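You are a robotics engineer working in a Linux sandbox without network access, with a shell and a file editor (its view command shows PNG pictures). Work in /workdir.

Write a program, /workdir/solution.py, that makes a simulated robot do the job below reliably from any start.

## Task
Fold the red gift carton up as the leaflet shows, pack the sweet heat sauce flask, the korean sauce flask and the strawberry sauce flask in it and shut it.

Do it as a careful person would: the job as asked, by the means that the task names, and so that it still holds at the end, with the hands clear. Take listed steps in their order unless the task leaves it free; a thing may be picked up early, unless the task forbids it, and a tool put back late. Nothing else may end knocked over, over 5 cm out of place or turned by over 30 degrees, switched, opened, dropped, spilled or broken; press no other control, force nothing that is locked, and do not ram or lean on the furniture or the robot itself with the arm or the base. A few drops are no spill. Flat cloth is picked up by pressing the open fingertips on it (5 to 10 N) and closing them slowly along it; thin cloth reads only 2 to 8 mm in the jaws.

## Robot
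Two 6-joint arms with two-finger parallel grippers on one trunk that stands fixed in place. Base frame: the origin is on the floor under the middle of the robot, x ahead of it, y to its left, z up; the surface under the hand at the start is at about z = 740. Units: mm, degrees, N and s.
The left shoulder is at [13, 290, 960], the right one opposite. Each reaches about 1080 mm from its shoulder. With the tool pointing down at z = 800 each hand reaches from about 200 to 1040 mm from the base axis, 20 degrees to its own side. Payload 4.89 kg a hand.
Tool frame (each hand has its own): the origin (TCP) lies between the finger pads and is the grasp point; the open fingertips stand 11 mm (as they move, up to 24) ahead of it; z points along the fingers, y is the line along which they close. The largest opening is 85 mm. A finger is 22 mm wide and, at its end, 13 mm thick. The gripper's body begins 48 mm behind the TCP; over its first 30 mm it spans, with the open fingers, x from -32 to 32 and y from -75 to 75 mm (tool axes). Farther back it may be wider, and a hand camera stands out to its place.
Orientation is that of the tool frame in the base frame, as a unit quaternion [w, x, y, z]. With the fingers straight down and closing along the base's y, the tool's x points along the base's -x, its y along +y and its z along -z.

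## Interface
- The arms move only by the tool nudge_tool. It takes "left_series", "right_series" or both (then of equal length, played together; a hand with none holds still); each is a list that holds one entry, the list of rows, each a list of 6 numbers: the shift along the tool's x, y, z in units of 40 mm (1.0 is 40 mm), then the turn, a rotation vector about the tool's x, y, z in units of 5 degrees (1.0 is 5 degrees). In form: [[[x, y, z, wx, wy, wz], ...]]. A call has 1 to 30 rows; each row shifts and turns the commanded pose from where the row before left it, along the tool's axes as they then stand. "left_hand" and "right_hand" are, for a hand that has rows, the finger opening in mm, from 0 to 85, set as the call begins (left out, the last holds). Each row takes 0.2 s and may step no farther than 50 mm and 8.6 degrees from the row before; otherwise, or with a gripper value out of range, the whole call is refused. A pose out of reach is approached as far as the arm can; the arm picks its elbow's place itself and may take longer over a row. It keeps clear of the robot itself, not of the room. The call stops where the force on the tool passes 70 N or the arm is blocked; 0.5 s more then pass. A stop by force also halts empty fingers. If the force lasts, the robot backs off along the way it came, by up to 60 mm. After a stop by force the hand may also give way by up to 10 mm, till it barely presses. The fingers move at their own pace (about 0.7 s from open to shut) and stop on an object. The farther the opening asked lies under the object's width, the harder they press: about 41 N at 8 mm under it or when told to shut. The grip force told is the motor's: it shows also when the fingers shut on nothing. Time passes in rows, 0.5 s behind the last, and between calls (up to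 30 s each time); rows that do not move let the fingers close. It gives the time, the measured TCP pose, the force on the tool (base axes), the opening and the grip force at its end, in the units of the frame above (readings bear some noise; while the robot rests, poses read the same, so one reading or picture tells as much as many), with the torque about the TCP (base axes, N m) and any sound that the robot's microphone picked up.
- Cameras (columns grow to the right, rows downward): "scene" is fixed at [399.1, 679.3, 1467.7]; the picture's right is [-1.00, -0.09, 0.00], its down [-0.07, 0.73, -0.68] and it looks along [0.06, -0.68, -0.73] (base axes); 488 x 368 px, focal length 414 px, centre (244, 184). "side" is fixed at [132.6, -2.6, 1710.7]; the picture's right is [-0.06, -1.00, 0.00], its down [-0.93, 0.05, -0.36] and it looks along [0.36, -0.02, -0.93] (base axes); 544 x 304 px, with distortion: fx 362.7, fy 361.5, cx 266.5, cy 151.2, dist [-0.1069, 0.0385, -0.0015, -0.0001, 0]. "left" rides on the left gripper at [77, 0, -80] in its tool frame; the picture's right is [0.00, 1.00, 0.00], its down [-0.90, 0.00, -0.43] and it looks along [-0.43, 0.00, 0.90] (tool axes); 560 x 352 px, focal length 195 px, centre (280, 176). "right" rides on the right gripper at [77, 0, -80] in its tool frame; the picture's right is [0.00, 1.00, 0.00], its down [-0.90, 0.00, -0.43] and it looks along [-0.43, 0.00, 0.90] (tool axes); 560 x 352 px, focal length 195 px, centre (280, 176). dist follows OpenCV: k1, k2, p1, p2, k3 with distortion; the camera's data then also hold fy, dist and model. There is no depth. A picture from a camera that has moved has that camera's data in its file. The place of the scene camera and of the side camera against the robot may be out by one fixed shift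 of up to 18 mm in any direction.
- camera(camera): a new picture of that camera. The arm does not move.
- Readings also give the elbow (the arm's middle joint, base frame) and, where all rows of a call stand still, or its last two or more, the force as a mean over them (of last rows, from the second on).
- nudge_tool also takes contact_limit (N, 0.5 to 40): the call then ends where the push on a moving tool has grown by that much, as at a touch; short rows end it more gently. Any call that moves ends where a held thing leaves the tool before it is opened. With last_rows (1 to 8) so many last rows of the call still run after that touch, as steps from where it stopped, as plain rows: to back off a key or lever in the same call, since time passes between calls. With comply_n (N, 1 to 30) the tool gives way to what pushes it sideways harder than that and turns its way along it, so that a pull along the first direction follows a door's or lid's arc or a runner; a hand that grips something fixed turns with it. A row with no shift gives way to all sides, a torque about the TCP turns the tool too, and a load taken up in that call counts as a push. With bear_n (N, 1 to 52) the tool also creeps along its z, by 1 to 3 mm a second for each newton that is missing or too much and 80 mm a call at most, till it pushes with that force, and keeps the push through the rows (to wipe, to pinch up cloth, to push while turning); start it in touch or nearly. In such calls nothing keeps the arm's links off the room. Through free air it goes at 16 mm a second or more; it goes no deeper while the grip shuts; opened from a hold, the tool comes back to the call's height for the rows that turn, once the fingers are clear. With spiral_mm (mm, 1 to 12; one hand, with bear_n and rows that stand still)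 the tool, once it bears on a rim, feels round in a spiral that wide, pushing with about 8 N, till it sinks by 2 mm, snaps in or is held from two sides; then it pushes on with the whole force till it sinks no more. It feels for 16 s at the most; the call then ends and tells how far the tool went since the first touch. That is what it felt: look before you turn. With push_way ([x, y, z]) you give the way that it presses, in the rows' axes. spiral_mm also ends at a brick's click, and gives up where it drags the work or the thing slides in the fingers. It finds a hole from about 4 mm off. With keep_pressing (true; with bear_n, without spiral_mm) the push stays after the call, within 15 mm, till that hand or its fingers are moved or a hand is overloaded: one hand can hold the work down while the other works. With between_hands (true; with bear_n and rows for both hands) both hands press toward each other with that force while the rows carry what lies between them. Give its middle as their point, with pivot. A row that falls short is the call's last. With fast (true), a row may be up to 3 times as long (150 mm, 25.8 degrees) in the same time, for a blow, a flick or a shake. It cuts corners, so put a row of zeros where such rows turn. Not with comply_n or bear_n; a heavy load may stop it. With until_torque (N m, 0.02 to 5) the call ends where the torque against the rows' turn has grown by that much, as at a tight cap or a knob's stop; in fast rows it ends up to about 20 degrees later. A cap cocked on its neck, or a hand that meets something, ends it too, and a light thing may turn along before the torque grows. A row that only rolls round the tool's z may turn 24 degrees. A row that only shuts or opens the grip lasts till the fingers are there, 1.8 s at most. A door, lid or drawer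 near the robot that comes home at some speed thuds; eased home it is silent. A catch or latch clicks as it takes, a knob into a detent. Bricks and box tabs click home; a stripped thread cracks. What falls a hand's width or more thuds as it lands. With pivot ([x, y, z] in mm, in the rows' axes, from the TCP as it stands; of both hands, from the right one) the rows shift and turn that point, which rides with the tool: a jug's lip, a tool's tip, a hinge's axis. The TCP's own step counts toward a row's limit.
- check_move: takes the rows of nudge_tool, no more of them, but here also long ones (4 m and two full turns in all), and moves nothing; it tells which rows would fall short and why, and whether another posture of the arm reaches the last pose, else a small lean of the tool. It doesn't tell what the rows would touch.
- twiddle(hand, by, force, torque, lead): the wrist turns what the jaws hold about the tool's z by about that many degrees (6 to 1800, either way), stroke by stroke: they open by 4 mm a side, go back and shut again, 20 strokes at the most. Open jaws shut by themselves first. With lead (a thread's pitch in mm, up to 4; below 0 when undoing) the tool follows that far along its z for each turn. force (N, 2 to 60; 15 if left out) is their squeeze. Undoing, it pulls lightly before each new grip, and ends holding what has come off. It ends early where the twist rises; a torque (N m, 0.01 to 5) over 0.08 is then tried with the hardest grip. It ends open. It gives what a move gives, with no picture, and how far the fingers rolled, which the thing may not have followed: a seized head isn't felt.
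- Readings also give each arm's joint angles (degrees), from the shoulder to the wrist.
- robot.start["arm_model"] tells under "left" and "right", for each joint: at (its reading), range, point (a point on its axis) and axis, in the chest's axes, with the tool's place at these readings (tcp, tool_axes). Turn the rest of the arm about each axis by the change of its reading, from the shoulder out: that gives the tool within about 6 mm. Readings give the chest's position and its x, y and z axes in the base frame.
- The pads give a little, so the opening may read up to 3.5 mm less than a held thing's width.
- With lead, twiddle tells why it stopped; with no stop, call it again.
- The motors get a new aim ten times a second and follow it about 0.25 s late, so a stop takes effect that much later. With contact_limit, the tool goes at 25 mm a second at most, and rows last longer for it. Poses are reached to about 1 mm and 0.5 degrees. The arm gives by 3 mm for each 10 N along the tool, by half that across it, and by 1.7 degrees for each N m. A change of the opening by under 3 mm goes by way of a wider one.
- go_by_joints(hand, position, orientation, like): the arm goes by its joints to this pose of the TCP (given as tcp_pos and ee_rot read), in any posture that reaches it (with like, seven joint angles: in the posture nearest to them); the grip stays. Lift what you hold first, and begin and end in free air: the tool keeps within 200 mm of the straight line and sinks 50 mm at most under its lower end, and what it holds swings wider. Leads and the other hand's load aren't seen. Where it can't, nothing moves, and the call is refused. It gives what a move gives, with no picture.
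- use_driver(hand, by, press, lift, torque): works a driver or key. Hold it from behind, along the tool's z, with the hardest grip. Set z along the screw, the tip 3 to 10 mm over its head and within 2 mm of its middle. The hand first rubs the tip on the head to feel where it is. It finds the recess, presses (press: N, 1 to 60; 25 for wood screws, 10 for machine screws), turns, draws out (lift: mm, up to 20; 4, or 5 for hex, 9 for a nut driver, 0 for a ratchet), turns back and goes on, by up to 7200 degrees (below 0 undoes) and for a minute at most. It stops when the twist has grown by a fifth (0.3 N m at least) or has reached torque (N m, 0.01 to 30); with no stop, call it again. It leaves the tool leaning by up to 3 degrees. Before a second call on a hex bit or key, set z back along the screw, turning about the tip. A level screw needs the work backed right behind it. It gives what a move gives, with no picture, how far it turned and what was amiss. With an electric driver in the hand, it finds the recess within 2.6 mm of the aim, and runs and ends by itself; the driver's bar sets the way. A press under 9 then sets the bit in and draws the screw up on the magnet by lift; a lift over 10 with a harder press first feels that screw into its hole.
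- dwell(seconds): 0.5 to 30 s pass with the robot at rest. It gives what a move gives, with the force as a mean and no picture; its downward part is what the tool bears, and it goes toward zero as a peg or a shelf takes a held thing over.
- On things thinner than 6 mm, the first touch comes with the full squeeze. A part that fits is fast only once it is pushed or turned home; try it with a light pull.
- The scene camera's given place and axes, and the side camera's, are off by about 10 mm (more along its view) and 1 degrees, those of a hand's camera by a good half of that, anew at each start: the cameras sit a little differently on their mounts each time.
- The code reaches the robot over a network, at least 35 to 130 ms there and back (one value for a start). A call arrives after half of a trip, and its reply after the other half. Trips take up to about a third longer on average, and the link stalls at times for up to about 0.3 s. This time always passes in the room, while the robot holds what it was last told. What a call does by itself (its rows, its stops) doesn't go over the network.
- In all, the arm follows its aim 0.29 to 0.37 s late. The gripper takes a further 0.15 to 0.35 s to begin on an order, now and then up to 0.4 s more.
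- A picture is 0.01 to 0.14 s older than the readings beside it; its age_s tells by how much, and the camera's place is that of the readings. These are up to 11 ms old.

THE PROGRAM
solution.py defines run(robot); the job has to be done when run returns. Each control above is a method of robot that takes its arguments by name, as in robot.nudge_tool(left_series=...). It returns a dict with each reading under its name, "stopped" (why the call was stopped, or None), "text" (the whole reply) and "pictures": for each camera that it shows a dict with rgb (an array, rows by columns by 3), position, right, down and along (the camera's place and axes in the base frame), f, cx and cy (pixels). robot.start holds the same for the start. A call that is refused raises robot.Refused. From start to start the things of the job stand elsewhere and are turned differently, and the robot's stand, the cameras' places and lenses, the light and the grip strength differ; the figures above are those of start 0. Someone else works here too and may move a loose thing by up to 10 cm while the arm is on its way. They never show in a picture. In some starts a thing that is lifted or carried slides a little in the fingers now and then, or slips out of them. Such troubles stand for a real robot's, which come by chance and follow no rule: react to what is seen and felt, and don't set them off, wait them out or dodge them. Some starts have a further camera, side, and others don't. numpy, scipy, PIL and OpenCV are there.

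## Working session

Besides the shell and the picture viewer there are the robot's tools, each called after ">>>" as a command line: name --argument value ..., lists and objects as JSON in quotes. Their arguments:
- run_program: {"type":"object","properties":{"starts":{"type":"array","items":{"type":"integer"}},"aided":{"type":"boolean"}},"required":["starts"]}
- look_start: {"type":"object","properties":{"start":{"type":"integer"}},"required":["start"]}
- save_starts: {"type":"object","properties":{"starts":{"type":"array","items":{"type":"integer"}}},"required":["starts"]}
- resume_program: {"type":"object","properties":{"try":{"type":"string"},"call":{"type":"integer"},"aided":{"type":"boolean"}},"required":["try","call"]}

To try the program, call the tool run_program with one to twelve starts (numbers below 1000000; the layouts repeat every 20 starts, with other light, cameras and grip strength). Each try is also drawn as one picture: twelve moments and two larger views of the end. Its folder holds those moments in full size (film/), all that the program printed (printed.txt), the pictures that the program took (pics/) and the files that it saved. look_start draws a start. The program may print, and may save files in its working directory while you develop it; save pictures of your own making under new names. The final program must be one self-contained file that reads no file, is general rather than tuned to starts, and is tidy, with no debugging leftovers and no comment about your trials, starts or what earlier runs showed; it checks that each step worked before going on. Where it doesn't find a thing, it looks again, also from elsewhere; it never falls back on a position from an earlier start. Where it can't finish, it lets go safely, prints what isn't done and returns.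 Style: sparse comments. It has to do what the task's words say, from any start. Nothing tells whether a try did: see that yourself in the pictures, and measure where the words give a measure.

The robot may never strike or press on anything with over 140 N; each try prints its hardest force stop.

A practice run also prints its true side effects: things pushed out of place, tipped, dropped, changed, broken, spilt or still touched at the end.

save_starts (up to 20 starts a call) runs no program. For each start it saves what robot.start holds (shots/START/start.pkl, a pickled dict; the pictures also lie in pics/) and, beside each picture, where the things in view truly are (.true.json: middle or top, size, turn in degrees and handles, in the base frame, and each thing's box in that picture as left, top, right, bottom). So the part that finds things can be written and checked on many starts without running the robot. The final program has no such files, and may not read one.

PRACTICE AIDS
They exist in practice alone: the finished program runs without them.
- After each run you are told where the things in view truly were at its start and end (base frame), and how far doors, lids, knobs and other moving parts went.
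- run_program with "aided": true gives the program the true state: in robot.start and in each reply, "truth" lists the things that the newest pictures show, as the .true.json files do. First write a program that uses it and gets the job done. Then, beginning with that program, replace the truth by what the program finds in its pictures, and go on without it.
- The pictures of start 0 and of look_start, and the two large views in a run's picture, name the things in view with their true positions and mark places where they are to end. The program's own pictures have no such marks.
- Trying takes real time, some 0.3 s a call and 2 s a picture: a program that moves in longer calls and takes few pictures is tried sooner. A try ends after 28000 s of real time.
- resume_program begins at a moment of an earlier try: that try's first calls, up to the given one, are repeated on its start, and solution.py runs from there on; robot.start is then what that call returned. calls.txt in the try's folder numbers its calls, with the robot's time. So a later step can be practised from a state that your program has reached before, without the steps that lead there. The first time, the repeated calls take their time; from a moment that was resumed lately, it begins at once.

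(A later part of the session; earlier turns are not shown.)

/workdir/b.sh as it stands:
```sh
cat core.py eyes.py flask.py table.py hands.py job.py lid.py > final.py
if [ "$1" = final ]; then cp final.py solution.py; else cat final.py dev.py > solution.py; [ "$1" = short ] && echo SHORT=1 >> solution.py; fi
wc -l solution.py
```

```bash
cd /workdir && cat lid.py dev.py
```

```text
class Job(Walls):
    """Packs the box and shuts it."""

    def seek(self, name):
        """Looks for a flask from one place after another, over the tray and on the way to the box."""
        x = max(400, self.table.front + 180)
        for dx, y, roll in ((0, -130, 0), (80, -200, 25), (40, 40, 0), (110, -60, -50), (20, 150, -30), (0, -220, 50)):
            M = self.C.T @ turn(EZ, roll) @ tool(-EX)
            self.travel({R: (self.local(vec(x + dx, y, TABLE + 190)), M, 85)}, 170)
            found = find_flask(self.picture(R), name, vec(x + dx, y), 260)
            if found and found[0][0] < self.table.back - 240:
                yield found

    def pick(self, name, place, yaw):
        def above(height):
            axis = self.C.T @ vec(cos(yaw), sin(yaw), 0)
            return vec(*self.local(place)[:2], height), tool(axis * np.sign(axis[0]))

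        for gap in (70, 70, 60, 58):
            self.travel({R: (*above(70), gap)}, 130)
            found = find_flask(self.picture(R), name, place, 110)
            if not found:
                return False
            moved = np.linalg.norm(found[0] - place) > 15
            place, yaw = found
            if not moved:
                low = 16.5 - 5 * (self.table.room(self.table.things, [(0, 0)], place) > 5)
                self.go(R, [above(32)], step=20)
                self.go(R, [above(low)], step=5, contact_limit=6)
                if self.tip(R)[2] < low + 3 and 44 < self.grip(R, 0) < 54:
                    return True
                self.go(R, [above(70)], gap, wait=3, step=20)
        return False

    def stow(self, level):
        M = tool(EX)
        self.play({R: self.route(R, vec(0, -3, 100), M, 50, 120)}, still=3, step=40)
        self.look()
        if self.opening(R) > 40:
            self.go(R, [(vec(0, -3, 62), M)], step=20)
            self.go(R, [(vec(0, -3, max(32, 9 + 17 * level)), M)], step=5, contact_limit=3)
        held = self.opening(R) > 40
        self.go(R, [(self.tip(R) + EZ * 2, M), (vec(0, -3, 110), M)], 57, wait=3, step=30)
        return held

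    def packed(self, name, level):
        for tip in (None, vec(-25, -20, 130)):
            if tip is not None:
                self.go(R, [(tip, tool(EX))], 85)
            found = find_flask(self.picture(R), name, self.O, 40, 20 + 17 * level)
            if found:
                return True
        return False

    def pack(self, level):
        name = FLASKS[level]
        for _ in range(5):
            if not any(self.pick(name, *found) for found in self.seek(name)):
                break
            held = self.stow(level)
            if self.packed(name, level) or held:
                return
        raise Failed('the %s flask cannot be picked up' % name)

    @staticmethod
    def edgewise(wall, lid, d, flap=None):
        """Fingertips astride the lid, d from its hinge, or astride the tuck flap, d from the flap's hinge."""
        z = -wall_way(lid + (flap or 0))
        p = vec(0, 51.5, 1.5) + 71 * wall_way(wall) - z * d + (0 if flap is None else 99.7 * wall_way(lid))
        y = np.cross(EX, z)
        return p, turn(y, 0 if flap is None else 25) @ np.c_[-EX, y, z]

    def raise_lid(self):
        """Forks the tuck flap's left edge, swings the lid upright and takes it between the fingers."""
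        def at(deg, off, depth=25):
            z = vec(sin(50), 0, -cos(50))
            y = unit(np.cross(wall_way(deg), z))
            return self.edgewise(self.angle('back'), deg, 135)[0] - EX * 66.5 + z * depth - y * off, np.c_[np.cross(y, z), y, z]

        self.approach({L: (*at(self.slope(), 10, -30), 70), R: (vec(81, -22, 92), tool(-EY, -EY * 0.3), 0)}, 150)
        self.hold_down(R, 20, 75)
        self.go(L, [at(self.slope(), 10)], step=20)
        self.go(L, [at(t, 33) for t in steps(self.slope(), 86, 7)], step=25)
        self.go(L, [at(90, 0)], 10, step=11, still=1)
        self.go(L, [self.edgewise(self.angle('back'), 90, d) for d in (118, 97)], step=20)
        self.go(L, [self.edgewise(self.angle('back'), 90, 94)], 0, still=2)
        if not self.on_card(L):
            raise Failed('the lid cannot be gripped')
        self.travel({R: (vec(190, 40, 150), tool(EX, EX), 0)}, 100)
        self.go(L, [self.edgewise(88, t, 94) for t in np.r_[steps(90, 122, 7), steps(122, 90, 7)]])
        self.expect({'back': 87, 'lid': 4, 'flap': -1}, 3)

    def slope(self):
        return self.angle('back') + self.angle('lid')

    def take_lid(self, s):
        p, M = self.edgewise(88, 90, 125)
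        self.approach({s: (p + s * EX * 125, M, 76)}, 175)
        self.go(s, [(p, M)], step=30)
        self.go(s, [(p, M), self.edgewise(88, 90, 97)], 10, wait=3, step=15)
        self.go(s, [self.edgewise(88, 90, 94)], 0, still=2)
        if not self.on_card(s):
            raise Failed('the lid cannot be gripped')

    def wing(self, s):
        def at(deg):
            M = tool(s * EX, vec(s, np.interp(deg, (70, 150), (0, -0.85)), 0))
            u, n = s * EX * cos(deg) - EY * sin(deg), s * EX * sin(deg) + EY * cos(deg)
            return self.behind(vec(72 * s, 55, 128), u, n, 62, 42, M), M

        name = HAND[s] + ' wing'
        for _ in range(3):
            p, M = at(-16)
            self.travel({s: (p + s * EX * 50, M, 0)}, 160)
            self.go(s, [(p, M)] + [at(t) for t in steps(-16, 170, 9)], step=25)
            p, M = at(80)
            self.go(s, [at(t) for t in steps(170, 80, 8)] + [(p + s * EX * 70, M)], step=30)
            self.expect({name: 86})
            if self.confirm(name, 72, 115, 45, 0):
                return
        raise Failed('the %s does not stay folded' % name)

    def wings(self):
        self.raise_lid()
        self.wing(R)
        p, M = self.edgewise(88, 90, 112)
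        self.go(L, [(p, M), (p - EX * 250, M)], 40, wait=3)
        self.take_lid(R)
        self.wing(L)

    @staticmethod
    def on_rim(s):
        return vec(s * 88.5, -15, 92), tool(s * EX, s * EX * tan(25)), 0

    def flap(self):
        self.approach({L: self.on_rim(L)}, 100)
        self.hold_down(L, 28, 69)
        self.go(R, [self.edgewise(88, 90, 120), self.edgewise(88, 90, 24, 0)], 16, wait=2, step=16)
        self.grip(R, 0, 2)
        self.go(R, [self.edgewise(88, np.interp(t, (0, 50), (90, 62)), 24, t) for t in steps(0, 116, 7)])
        self.go(R, [self.edgewise(88, np.interp(t, (62, 116), (98, 62)), 24, t) for t in steps(116, 62, 7)])
        self.go(R, [self.edgewise(88, 98, 95, 62)], 30, wait=2, step=25)
        self.expect({'lid': 6, 'flap': 58})
        if not self.confirm('flap', 40, 100, 25, 0):
            raise Failed('the tuck flap does not stay folded')

    def shut(self):
        """One finger bears on the lid and the other on the tuck flap, which it steers in behind the front wall."""
        gap = 56

        def on_lid(lid, r):
            return vec(-10, 53, 72.5) + (99.7 - r) * wall_way(lid) + 1.5 * wall_way(lid - 90)

        def astride(lid, flap, r):
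            a = on_lid(lid, np.sqrt((gap - 2) ** 2 - (r * sin(flap)) ** 2) - r * cos(flap))
            b = on_lid(lid, 0) - 1.5 * wall_way(lid - 90) + r * wall_way(lid + flap) + 1.5 * wall_way(lid + flap - 90)
            y = unit(a - b)
            return (a + b) / 2, np.c_[-EX, y, np.cross(y, EX)]

        p, M = astride(86, 80, 50)
        self.go(R, [(vec(190, -40, 205), tool(-EY))], 0)
        self.travel({R: self.on_rim(R)}, 100)
        self.hold_down(R, 28, 69)
        self.approach({L: (p - M[:, 2] * 45, M, gap)}, 205)
        self.go(L, [(p, M)], step=15)
        self.go(L, sweep(astride, 5, (86, 80, 50), (97, 76, 50), (110, 100, 48), (122, 122, 45), (140, 121, 43), (152, 118, 42)))
        M = tool(-EX, EY * tan(10))
        self.go(L, [(on_lid(t, 45) - M[:, 1] * gap / 2, M) for t in (153, 156, 160, 164, 168, 172, 175)], step=8, astep=4)
        self.go(L, [], still=8, bear_n=15, push_way=-EZ)
        self.go(L, [(self.tip(L) + EZ * 30, M)], step=3, loaded=True)
        self.travel({s: self.park(s) for s in HAND}, 150)
        self.expect({'back': 88, 'lid': 92, 'flap': 88, 'left wing': 89, 'right wing': 89}, 4)
        if self.look({'lid': 75, 'flap': 80}, {'lid': 55, 'flap': 70}) < 0.75 or self.slope() < 174:
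            raise Failed('the lid does not stay shut')

    def let_go(self):
        """Lifts both hands off; a flask is let go only where it is low enough to be set down."""
        self.pressing.clear()
        for s in HAND:
            with suppress(Failed, self.robot.Refused):
                p, M = self.pose(s)
                if p[2] < TABLE + 260:
                    self.play({s: [(p - M[:, 2] * 45, M), (p - M[:, 2] * 45 + EZ * 90, M)]}, {s: max(40, min(85, self.opening(s) + 10))}, wait=4, step=15)


def run(robot):
    job = Job(robot)
    stages = [('find the carton', job.survey), ('raise the back wall', job.back_wall), ('raise the front wall', job.front_wall),
              ('fold the ears in', job.ears), ('raise the outer walls', job.outer_walls), ('lock the inner walls', job.inner_walls),
              *(('pack the %s flask' % name, partial(job.pack, k)) for k, name in enumerate(FLASKS)),
              ('fold the wings', job.wings), ('fold the tuck flap', job.flap), ('shut the lid', job.shut)]
    for k, (_, stage) in enumerate(stages):
        try:
            stage()
        except (Failed, robot.Refused) as trouble:
            job.let_go()
            print('Stopped: %s. Not done: %s.' % (trouble, ', '.join(what for what, _ in stages[k:])))
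            return
    print('The carton is folded, packed and shut.')


import pickle,sys,time as _time
_LOG=open('log.txt','w')
np.set_printoptions(precision=1,suppress=True,linewidth=250)
def log(*a):
    _LOG.write(' '.join(('%.1f'%x if isinstance(x,float) else str(x)) for x in a)+'\n'); _LOG.flush()
_NAMES={'front':'front wall','back':'back wall','lid':'lid','flap':'tuck flap'}
for _h in HAND.values():
    for _a,_b in {'front ear':'front ear','back ear':'back ear','wing':'lid wing','outer':'outer wall','top':'wall top','inner':'inner wall'}.items(): _NAMES[_h+' '+_a]=_h+' '+_b
_SHORT={k:''.join(w[0] for w in k.split()) if ' ' in k else k[:2] for k in _NAMES}
def _who(skip=('play','go','shift','grip','look','confirm','approach','travel','picture','take','_who','keep_hold','press','hold_down','<listcomp>','<genexpr>')):
    f=sys._getframe(1); o=[]
    while f:
        n=f.f_code.co_name
        if n in skip and not o: last=n
        elif n not in('run','_run'):
            return '%s:%d'%(n,f.f_lineno), last
        else: return n,''
        f=f.f_back
class Count:
    def __init__(s,robot): s.r=robot; s.n=0; s.start=robot.start; s.Refused=robot.Refused
    def __getattr__(s,k):
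        def f(**a):
            s.n+=1; return getattr(s.r,k)(**a)
        return f
_Job=Job
class Job(_Job):
    def __init__(s,robot):
        super().__init__(Count(robot)); s.T={}; s.fresh=set(); s.note(robot.start); s.npic=0
    def note(s,r):
        for t in r.get('truth') or []: k=t['name'].replace('red gift carton ',''); s.T[k]=t; s.fresh.add(k)
    def take(s,r):
        super().take(r); s.note(r); t=r.get('text','')
        if r.get('stopped') and 'changed by as much' not in r['stopped']: log('   STOP',r['stopped'][:130])
        for l in t.split('\n'):
            if any(w in l for w in('short','sound','click','heard','thud')): log('   TXT',l[:160])
        return r
    def play(s,ways,*a,**k):
        r=super().play(ways,*a,**k); w=_who()
        for h in ways:
            o=[x for x in HAND if x not in ways and np.linalg.norm(s.felt(x))>3]
            log('  %s %s'%w,HAND[h][0],s.tip(h),'F',s.felt(h),'g',s.opening(h),*(['other',s.felt(o[0])] if o else []))
        return r
    def picture(s,h):
        v=super().picture(h); p=dict(v.picture); p['rgb']=cv2.imencode('.jpg',p['rgb'],[cv2.IMWRITE_JPEG_QUALITY,97,cv2.IMWRITE_JPEG_SAMPLING_FACTOR,cv2.IMWRITE_JPEG_SAMPLING_FACTOR_444])[1]
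        with open('snaps.pkl','ab') as f: pickle.dump(dict(tag=_who()[0],cam=HAND[h],n=s.robot.n,pic=p,truth=s.now.get('truth'),known={k:v.get('now') for k,v in s.T.items()},q=s.q.copy(),doubt=s.doubt.copy(),drift=s.drift.copy(),mounts=s.eyes.mounts.copy(),wood=dict(s.eyes.wood),now={k:v for k,v in s.now.items() if k not in('pictures','truth','text','arm_model')}),f)
        s.npic+=1
        return v
    def look(s,*a,**k):
        s.fresh=set(); q0=s.q.copy(); share=super().look(*a,**k); c=s.T.get('red gift carton'); o=''
        for n,j in s.index.items():
            t=s.T[_NAMES[n]]['now'] if _NAMES[n] in s.fresh else None
            if abs(s.q[j])>3.5 or (t and abs(t)>3.5): o+=' %s=%d'%(_SHORT[n],round(s.q[j]))+('' if t is None or abs(t-s.q[j])<3.5 else '(%d)'%round(t))
        e=''
        if c and 'red gift carton' in s.fresh: e='err %s %.1f%s'%(s.C.T@vec(*(s.q[:2]-c['centre'][:2]),0)*1,s.q[2]-c['yaw'],' tilt%d'%c['tilt'] if c['tilt'] else ''); e=e.replace('  0. ]',']').replace(' 0. ]',']')
        log('LOOK',_who()[0],'p%d t%d'%(s.npic-2,s.now['time']),'%.2f'%share,s.q[:3],'moved %.0f'%Table.apart(q0[:3],s.q[:3]),e,'|'+o)
        return share
    def survey(s):
        super().survey(); t=s.table; B=t.goal(False,vec(515,250,-86)); A=t.goal(True,B)
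        log('SURVEY',s.q[:3],'front',t.front,'back',t.back,'A',A,t.cramp(A,True),'B',B,t.cramp(B,False),s.eyes.mounts.ravel())
    def calibrate(s):
        super().calibrate(); log('CALIB',s.q[:3],s.eyes.mounts.ravel())
        if SHORT:
            s.bring(True); log('CRAMP',s.table.cramp(s.q[:3],True))
            for n in FLASKS:
                for f in s.seek(n): break
            raise Failed('short')
    def drag(s,goal,flat): log('DRAG',s.q[:3],'->',goal); super().drag(goal,flat)
    def let_go(s): log('FAILED',sys.exc_info()[1]); super().let_go()
_find=find_flask
def find_flask(view,name,*a):
    r=_find(view,name,*a); t=_J[0].T.get(name+' sauce flask')
    log('FLASK',name,_who(('find_flask',))[0],r and (r[0][:2],round(r[1])),t and (t['centre'],t['yaw'],t['tilt'])); return r
_J=[]; _init=Job.__init__
def _i(s,r): _J[:]=[s]; _init(s,r)
Job.__init__=_i
SHORT=0
```

```bash
cd /workdir && cat tt.py && ./b.sh && time python3 tt.py
```

```text
from vt import *
def start(n):
    st=pickle.load(open(f'shots/{n}/start.pkl','rb')); E=Eyes()
    V=[E.view(s,st['pictures'][HAND[s]]) for s in HAND]
    T={t['name']:t for f in glob.glob(f'shots/{n}/pics/*.true.json') for t in json.load(open(f))['things']}; c=T['red gift carton']
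    q=np.zeros(19); q[:3]=*c['centre'][:2],c['yaw']
    V=E.learn_wood(V,q)
    return E,V,q,T
def plan(t,V,q,n):
    t0=time.time(); B=t.goal(False,vec(515,250,-86)); A=t.goal(True,B); P=[q[:3].copy()]
    for k in range(4):
        P.append(t.way(P[-1],A))
        if P[-1] is A: break
    rub=min(t.room(t.things,t.outline,a+(b-a)*np.linspace(0,1,20)[:,None]).min() for a,b in zip(P,P[1:]))
    print(n,t.front,t.back,'now %d'%t.cramp(P[0],True),*[p.round() for p in P],'rub %d A %d (as B %d)'%(rub,t.cramp(A,True),t.cramp(A,False)),'B',B,'%d'%t.cramp(B,False),'%.1fs'%(time.time()-t0))
    x,y=t.CORNER[:,None,None]+2.5*np.mgrid[:440,:680]; cells=np.stack([x,y,x*0+740],-1)
    a,b=(np.stack([v.lookup(v.rgb[...,k],cells) for k in(2,1,0)],-1) for v in V[-2:])
    im=np.where((y>60)[...,None]&(a.max(2,keepdims=True)>50),a,b).astype(np.uint8).copy()
    cv2.drawContours(im,[c*2 for c in cv2.findContours((t.things>0).astype(np.uint8),cv2.RETR_LIST,cv2.CHAIN_APPROX_NONE)[0]],-1,(255,255,0),1)
    for p,col in [(p,(0,255,255)) for p in P[1:-1]]+[(A,(0,255,0)),(B,(255,0,0))]:
        rim=Shape().rim[:,:2]
        for u in rim[rim[:,1]<(53 if p is B else 999)]@turn(EZ,p[2])[:2,:2].T+p[:2]: cv2.circle(im,tuple(int(v) for v in((u-t.CORNER)/2.5)[::-1]),0,col)
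    return im[400:20:-1,640:80:-1].copy()
if __name__=='__main__':
    ims=[]
    for n in range(20):
        E,V,q,T=start(n); ims.append(plan(Table(V,E.shape,q),V,q,n))
    mont(ims,'v/a.png',4,.9,range(20))
1312 solution.py
0 360.0 955.0 now 28 [472. 132. -77.] [620. 290. -73.] [528. 250. -72.] rub 14 A -22 (as B 24) B [536. 250. -86.] -24 1.1s
1 200.0 860.0 now 140 [325. 329. -74.] [456. 234. -60.] rub -20 A -20 (as B 72) B [504. 250. -90.] -14 0.5s
2 360.0 950.0 now 3 [500. 128. -65.] [520. 202. -92.] rub -14 A 0 (as B 0) B [576. 178. -92.] -5 0.7s
3 340.0 890.0 now 5 [487. 180. -56.] [496. 170. -56.] rub 5 A 0 (as B 88) B [552. 194. -92.] -3 0.4s
4 375.0 1100.0 now 17 [505. 191. -86.] [540. 210. -80.] [536. 186. -78.] rub -14 A 5 (as B 25) B [544. 194. -92.] 15 0.6s
5 250.0 900.0 now 36 [364. 150. -72.] [400. 170. -60.] rub -5 A 15 (as B 90) B [528. 178. -92.] -5 0.5s
6 250.0 880.0 now 194 [ 379.  310. -115.] [448. 322. -74.] rub 17 A -22 (as B 42) B [512. 346. -84.] -22 0.4s
7 275.0 840.0 now 12 [403. 247. -81.] [424. 242. -80.] rub 5 A 0 (as B 66) B [496. 250. -90.] -6 0.7s
8 245.0 885.0 now 26 [375. 238. -86.] [488. 218. -60.] rub 5 A -20 (as B 72) B [528. 218. -88.] -21 0.4s
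9 360.0 1005.0 now 20 [538. 138. -97.] [552. 178. -86.] rub 20 A -8 (as B -8) B [552. 290. -82.] -15 0.6s
10 225.0 850.0 now 51 [353. 234. -86.] [424. 234. -72.] rub 5 A -20 (as B 66) B [504. 250. -86.] -11 0.6s
11 415.0 1060.0 now 224 [671. 186.   1.] [560. 218. -88.] rub -10 A 0 (as B 7) B [584. 242. -92.] -6 0.4s
12 345.0 860.0 now 188 [439.  84.  -8.] [620. 210. -44.] [496. 210. -56.] rub -17 A -3 (as B 88) B [512. 250. -86.] -13 0.9s
13 365.0 900.0 now 252 [514. 301.   8.] [520. 354. -58.] rub -10 A -11 (as B 80) B [528. 338. -80.] 0 0.4s
14 350.0 895.0 now 280 [530. 227.  15.] [480. 270. -41.] [512. 210. -60.] rub -10 A -5 (as B 72) B [552. 266. -90.] -7 0.9s
15 305.0 900.0 now 13 [432. 209. -79.] [520. 170. -56.] rub -10 A -4 (as B 88) B [472. 194. -74.] 18 0.4s
16 300.0 840.0 now 35 [417. 197. -96.] [520. 270. -90.] [432. 194. -88.] rub -10 A 15 (as B 58) B [496. 234. -92.] -5 0.6s
17 360.0 1010.0 now 32 [507.  86. -47.] [560. 170. -92.] rub -25 A 5 (as B 5) B [584. 178. -84.] 0 0.4s
18 395.0 995.0 now 15 [575. 229. -63.] [544. 250. -86.] rub 17 A -9 (as B 3) B [568. 250. -86.] -21 0.6s
19 310.0 955.0 now 96 [464. 153. -31.] [560. 170. -31.] [576. 186. -68.] rub -31 A 16 (as B 40) B [584. 202. -90.] 25 0.7s
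real	0m22.237s
user	0m17.731s
sys	0m4.632s
```

```bash
cd /workdir && cat mock.py dry.py; cat kin.py; cat last.sh logs.sh
```

```text
"""kinematic stand-in for the robot: catches code errors, refusals and near collisions"""
import numpy as np,sys,pickle,kin,os,json,glob
from scipy.spatial.transform import Rotation as Rot
H={-1:'left',1:'right'}
class Refused(Exception): pass
class Mock:
    Refused=Refused
    def __init__(s,n):
        s.start=pickle.load(open(f'/workdir/shots/{n}/start.pkl','rb')); s.t=0; s.calls=0; s.w={}; s.pics=0
        s.T={t['name']:t for f in glob.glob(f'/workdir/shots/{n}/pics/*.true.json') for t in json.load(open(f))['things']}
        s.start['truth']=list(s.T.values())
        s.P={h:(np.array(s.start[H[h]+'_tcp_pos']),Rot.from_quat(np.roll(s.start[H[h]+'_ee_rot'],-1)).as_matrix()) for h in H}
        s.g={h:85. for h in H}; s.f={h:np.zeros(3) for h in H}; s.K={h:kin.ik(h,*s.P[h]) for h in H}; s.step=None
    def frames(s):
        f=sys._getframe(); o=[]
        while f:
            if 'solution' in f.f_code.co_filename: o.append(f)
            f=f.f_back
        return o[::-1]
    def job(s): return [f.f_locals['self'] for f in s.frames() if 'self' in f.f_locals and hasattr(f.f_locals['self'],'O')] or [f.f_locals['s'] for f in s.frames() if hasattr(f.f_locals.get('s'),'O')]
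    def reply(s,text=''):
        r=dict(time=s.t,stopped=None,text=text,pictures={})
        for h in H:
            p,M=s.P[h]; r.update({H[h]+'_tcp_pos':list(p),H[h]+'_ee_rot':list(np.roll(Rot.from_matrix(M).as_quat(),1)),H[h]+'_force':list(s.f[h]),H[h]+'_finger_gap':s.g[h],H[h]+'_joint angles':[0]*7,H[h]+'_grip_force':0})
        return r
    def note(s,k,v,t,at):
        if k not in s.w or v<s.w[k][0]: s.w[k]=(v,t,at)
    def flush(s):
        lim=dict(reach=15,own=70,wrist=33,low=10,q7=6,sing=18,q4=3,arms=33,jump=-25,deep=-2790)
        o='  '.join('%s %d %s@%d,%d,%d'%(k,v,t,*at) for k,(v,t,at) in s.w.items() if v<lim[k]); s.w={}
        if o: print('  %5.0f %-22s'%(s.t,s.step),o)
    def nudge_tool(s,left_series=None,right_series=None,left_hand=None,right_hand=None,**o):
        names=[f.f_code.co_name for f in s.frames()]; name='.'.join([n for n in names[1:] if n not in('play','go','<lambda>','f','<module>')][:3])
        if name!=s.step: s.flush(); s.step=name
        S={h:v[0] for h,v in((-1,left_series),(1,right_series)) if v}; n={len(v) for v in S.values()}; assert len(n)==1; n=n.pop(); assert 1<=n<=30
        for h,g in((-1,left_hand),(1,right_hand)):
            if g is not None: assert 0<=g<=85 and h in S; s.g[h]=max(g,50 if 'pack' in names and g==0 else 0)
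        J=s.job()[0]
        for h in S:
            p,M=s.P[h]; s.P[h]=(p-M@(M.T@s.f[h]*np.array([.15,.15,.3])),M); s.f[h]=np.zeros(3)
        for i in range(n):
            for h in S:
                r=np.array(S[h][i]); assert np.isfinite(r).all() and np.linalg.norm(r[:3])*40<=50 and np.linalg.norm(r[3:])*5<=8.6,(name,r)
                p,M=s.P[h]; s.P[h]=(p+M@r[:3]*40,M@Rot.from_rotvec(np.radians(r[3:]*5)).as_matrix())
                old=s.K[h]['q']; k=s.K[h]=kin.ik(h,*s.P[h]); t=H[h][0]; at=J.C.T@(s.P[h][0]-J.O)
                s.note('reach',817-k['D'],t,at); a=kin.own(k); s.note('own',a[0],t+a[1],at); a=kin.low(k); s.note('low',a[0],t+a[1],at); a=kin.wrist(k); s.note('wrist',a[0],t+a[1],at)
                s.note('q7',175-abs(k['q'][5]),t,at); s.note('sing',90-abs(k['q'][4]-90),t,at); a=kin.deep(k); s.note('deep',-a[0],t+a[1],at); s.note('q4',164-k['q'][2],t,at); s.note('jump',-abs(k['q']-old).max(),t,at)
            if i%2==(n-1)%2: s.note('arms',*kin.apart(s.K[-1],s.K[1]),at)
        if 'bear_n' in o:
            for h in S:
                p,M=s.P[h]; s.f[h]=-M@np.array(o.get('push_way',[0,0,1.]))*o['bear_n']
        s.t+=n*.2+.7; s.calls+=1
        return s.reply('click' if 'latch' in names and s.g[list(S)[0]]<12 else '')
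    def go_by_joints(s,**a): s.t+=1; return s.reply()
    def dwell(s,seconds): s.t+=seconds; return s.reply()
    def camera(s,camera):
        s.pics+=1; r=s.reply(); J=s.job()[0]; c=s.T['red gift carton']
        if J.O[2]: c.update(centre=[*J.O[:2],741],yaw=np.degrees(np.arctan2(J.C[1,0],J.C[0,0])))
        for k,v in dict(front_wall=88,back_wall=85,left_outer_wall=90,right_outer_wall=90,lid=-42).items(): k='red gift carton '+k.replace('_',' '); s.T[k]=dict(name=k,now=v)
        r['truth']=list(s.T.values()); r['pictures']={camera:dict(rgb=np.zeros((4,4,3),np.uint8))}; return r
if __name__=='__main__':
    os.chdir('/tmp'); src=open('/workdir/solution.py').read()
    for n in sys.argv[1:]:
        print('start',n); g={}; exec(compile(src,'solution.py','exec'),g); m=Mock(int(n)); g['run'](m); m.flush(); print('  end',round(m.t),'s',m.calls,'calls',m.pics,'pictures',[l for l in open('/tmp/log.txt') if 'FAIL' in l])
import numpy as np,sys,kin
exec(''.join(open(f).read() for f in('core.py','hands.py','job.py','lid.py')))
class Dry(Job):
    def __init__(s,x,y,yaw):
        s.O,s.C=vec(x,y,TABLE),turn(EZ,yaw); s.gap={L:85.,R:85.}; s.f=np.zeros(3); s.now={}; s.pressing={}; s.clicks=0
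        s.P={h:(vec(x,y-h*170,900),tool(-EX)) for h in HAND}; s.K={h:kin.ik(h,*s.P[h]) for h in HAND}; s.reset()
    hard,presses=45,((0,15),)
    def press(s,h,tip,M,f): s.go(h,[(tip,M)]); s.pressing[h]=1
    def bear(s,*a): s.clicks=1
    def reset(s): s.w={}
    def pose(s,h): return s.P[h]
    def opening(s,h): return s.gap[h]
    def force(s,h): return s.f
    def check(s,*a,**k): pass
    def play(s,ways,gaps=None,step=42,astep=7.5,wait=0,still=0,loaded=False,**o):
        s.gap.update(gaps or {})
        ps={h:s.split(*s.P[h],ways[h] or [s.P[h]],42,7.5) for h in ways}; n=max(map(len,ps.values()))
        if 'push_way' in o: s.f=-s.P[list(ways)[0]][1]@vec(*o['push_way'])*o['bear_n']
        for i in range(n):
            for h in ways:
                s.P[h]=ps[h][min(i,len(ps[h])-1)]; old=s.K[h]['q']; k=s.K[h]=kin.ik(h,*s.P[h]); t=HAND[h][0]
                at=s.C.T@(s.P[h][0]-s.O)
                s.note('reach',817-k['D'],t,at); s.note('own',kin.own(k)[0],t+kin.own(k)[1],at); s.note('low',kin.low(k)[0],t+kin.low(k)[1],at)
                s.note('wrist',kin.wrist(k)[0],t+kin.wrist(k)[1],at); s.note('q7',175-abs(k['q'][5]),t,at); s.note('sing',90-abs(k['q'][4]-90),t,at); s.note('near',k['h'],t,at)
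                s.note('deep',-kin.deep(k)[0],t+kin.deep(k)[1],at); s.note('q4',164-k['q'][2],t,at); s.note('jump',-abs(k['q']-old).max(),t,at)
            s.note('arms',*kin.apart(s.K[L],s.K[R]),at)
        return dict(stopped=None,text='')
    def note(s,k,v,t,at):
        if k not in s.w or v<s.w[k][0]: s.w[k]=(v,t,at)
    def report(s,tag,all=False):
        lim=dict(reach=25,own=72,wrist=45,low=10,q7=10,sing=18,near=200,q4=5,arms=40,jump=-25,deep=-780)
        print('  %-10s'%tag,'  '.join('%s %d %s@%d,%d,%d'%(k,v,t,*at) for k,(v,t,at) in s.w.items() if all or v<lim[k])); s.reset()
if __name__=='__main__':
    steps_=sys.argv[1].split(';')
    for P in eval(sys.argv[2]):
        print(P); b=Dry(*P)
        for st in steps_: eval('b.'+st); b.report(st[:10])
import numpy as np
def ik(s,p,M):
    """joint angles and capsules of arm s for a TCP pose"""
    m=np.array([1,s,1.]); B=np.array([60,-420,959.8])
    p=p*m; z=M[:,2]*m; x=M[:,0]*m; y=M[:,1]*m
    W=p-242*z-B; h=np.hypot(*W[:2])
    q1=np.arctan2(W[1],W[0])-np.arcsin(min(1,132/h))
    r=np.array([np.cos(q1),np.sin(q1),0]); t=np.array([-r[1],r[0],0]); e=np.array([0,0,1.])
    d=-np.cross(t,z); q6=np.degrees(np.arccos(z@t)); d/=np.linalg.norm(d)
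    w2=W-100*d; w1=w2-127*t; a,b=w1@r,w1[2]; D=np.hypot(a,b)
    c=(D*D-425**2-392**2)/(2*425*392); q4=np.arccos(np.clip(c,-1,1))
    q2=np.arctan2(a,b)-np.arctan2(392*np.sin(q4),425+392*np.cos(q4))
    el=425*(np.sin(q2)*r+np.cos(q2)*e)
    q5=np.degrees(q2+q4-np.arctan2(-d[2],d@r)); q7=np.degrees(np.arctan2(np.cross(-d,x)@z,-d@x))
    T=p-B
    C=dict(base=(-200*e,20*e,62),sh=(38*t,158*t,60),upper=(138*t,138*t+el,50),elbow=(el+27*t,el+147*t,55),fore=(el+6*t,w1,38),
      w1=(w1-20*t,w1+120*t,40),w2=(w2-10*d,w2+110*d,40),w3=(W-20*z,W+90*z,40),body=(T-140*z,T-85*z,40),
      knuck=(T-55*z-38*y,T-55*z+38*y,22),cam=(T-96*z+78*x,T-96*z+78*x,24),box=(T-98*z-35*x,T-98*z-35*x,22))
    C={k:((u+B)*m,(v+B)*m,rr) for k,(u,v,rr) in C.items()}
    return dict(q=np.r_[np.degrees([q1,q2,q4]),q5,q6,q7],D=D,h=h,C=C)
def seg(a,b,c,d):
    u,v,w=b-a,d-c,a-c; A,Bb,Cc,D,E=u@u+1e-9,u@v,v@v+1e-9,u@w,v@w
    s=np.clip((Bb*E-Cc*D)/(A*Cc-Bb*Bb+1e-9),0,1); t=np.clip((Bb*s+E)/Cc,0,1); s=np.clip((Bb*t-D)/A,0,1)
    return np.linalg.norm(w+s*u-t*v)
FAR=('fore','w1','w2','w3','body','knuck','cam','box')
def apart(A,B):
    return min((seg(*A['C'][i][:2],*B['C'][j][:2])-A['C'][i][2]-B['C'][j][2]+25*('sh' in(i,j)),i+'-'+j) for i in FAR+('elbow','upper','sh') for j in FAR+('elbow','upper','sh'))
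def own(A):
    return min((seg(*A['C'][i][:2],*A['C'][j][:2])-A['C'][i][2]-A['C'][j][2],i+'-'+j) for i in FAR[1:] for j in('base','sh','upper'))
def wrist(A):
    return min((seg(*A['C'][i][:2],*A['C']['fore'][:2])-A['C'][i][2]-38,i+'-fore') for i in FAR[3:])
def low(A):
    return min((min(A['C'][i][0][2],A['C'][i][1][2])-A['C'][i][2]-740,i) for i in FAR)
def deep(A):
    return max((max(A['C'][i][0][0],A['C'][i][1][0])+A['C'][i][2],i) for i in FAR+('elbow',))
#!/bin/bash
ls -d /workdir/runs/* | sort | tail -1
#!/bin/bash
for d in $(ls -d /workdir/runs/* | sort | tail -${1:-1}); do echo "== $d"; cut -c1-${2:-220} $d/log.txt | sed 's/stopped in row \([0-9]*\) (\([a-z]*\) hand): the force on the tool changed by as much.*/touch row \1 \2/'; done
```

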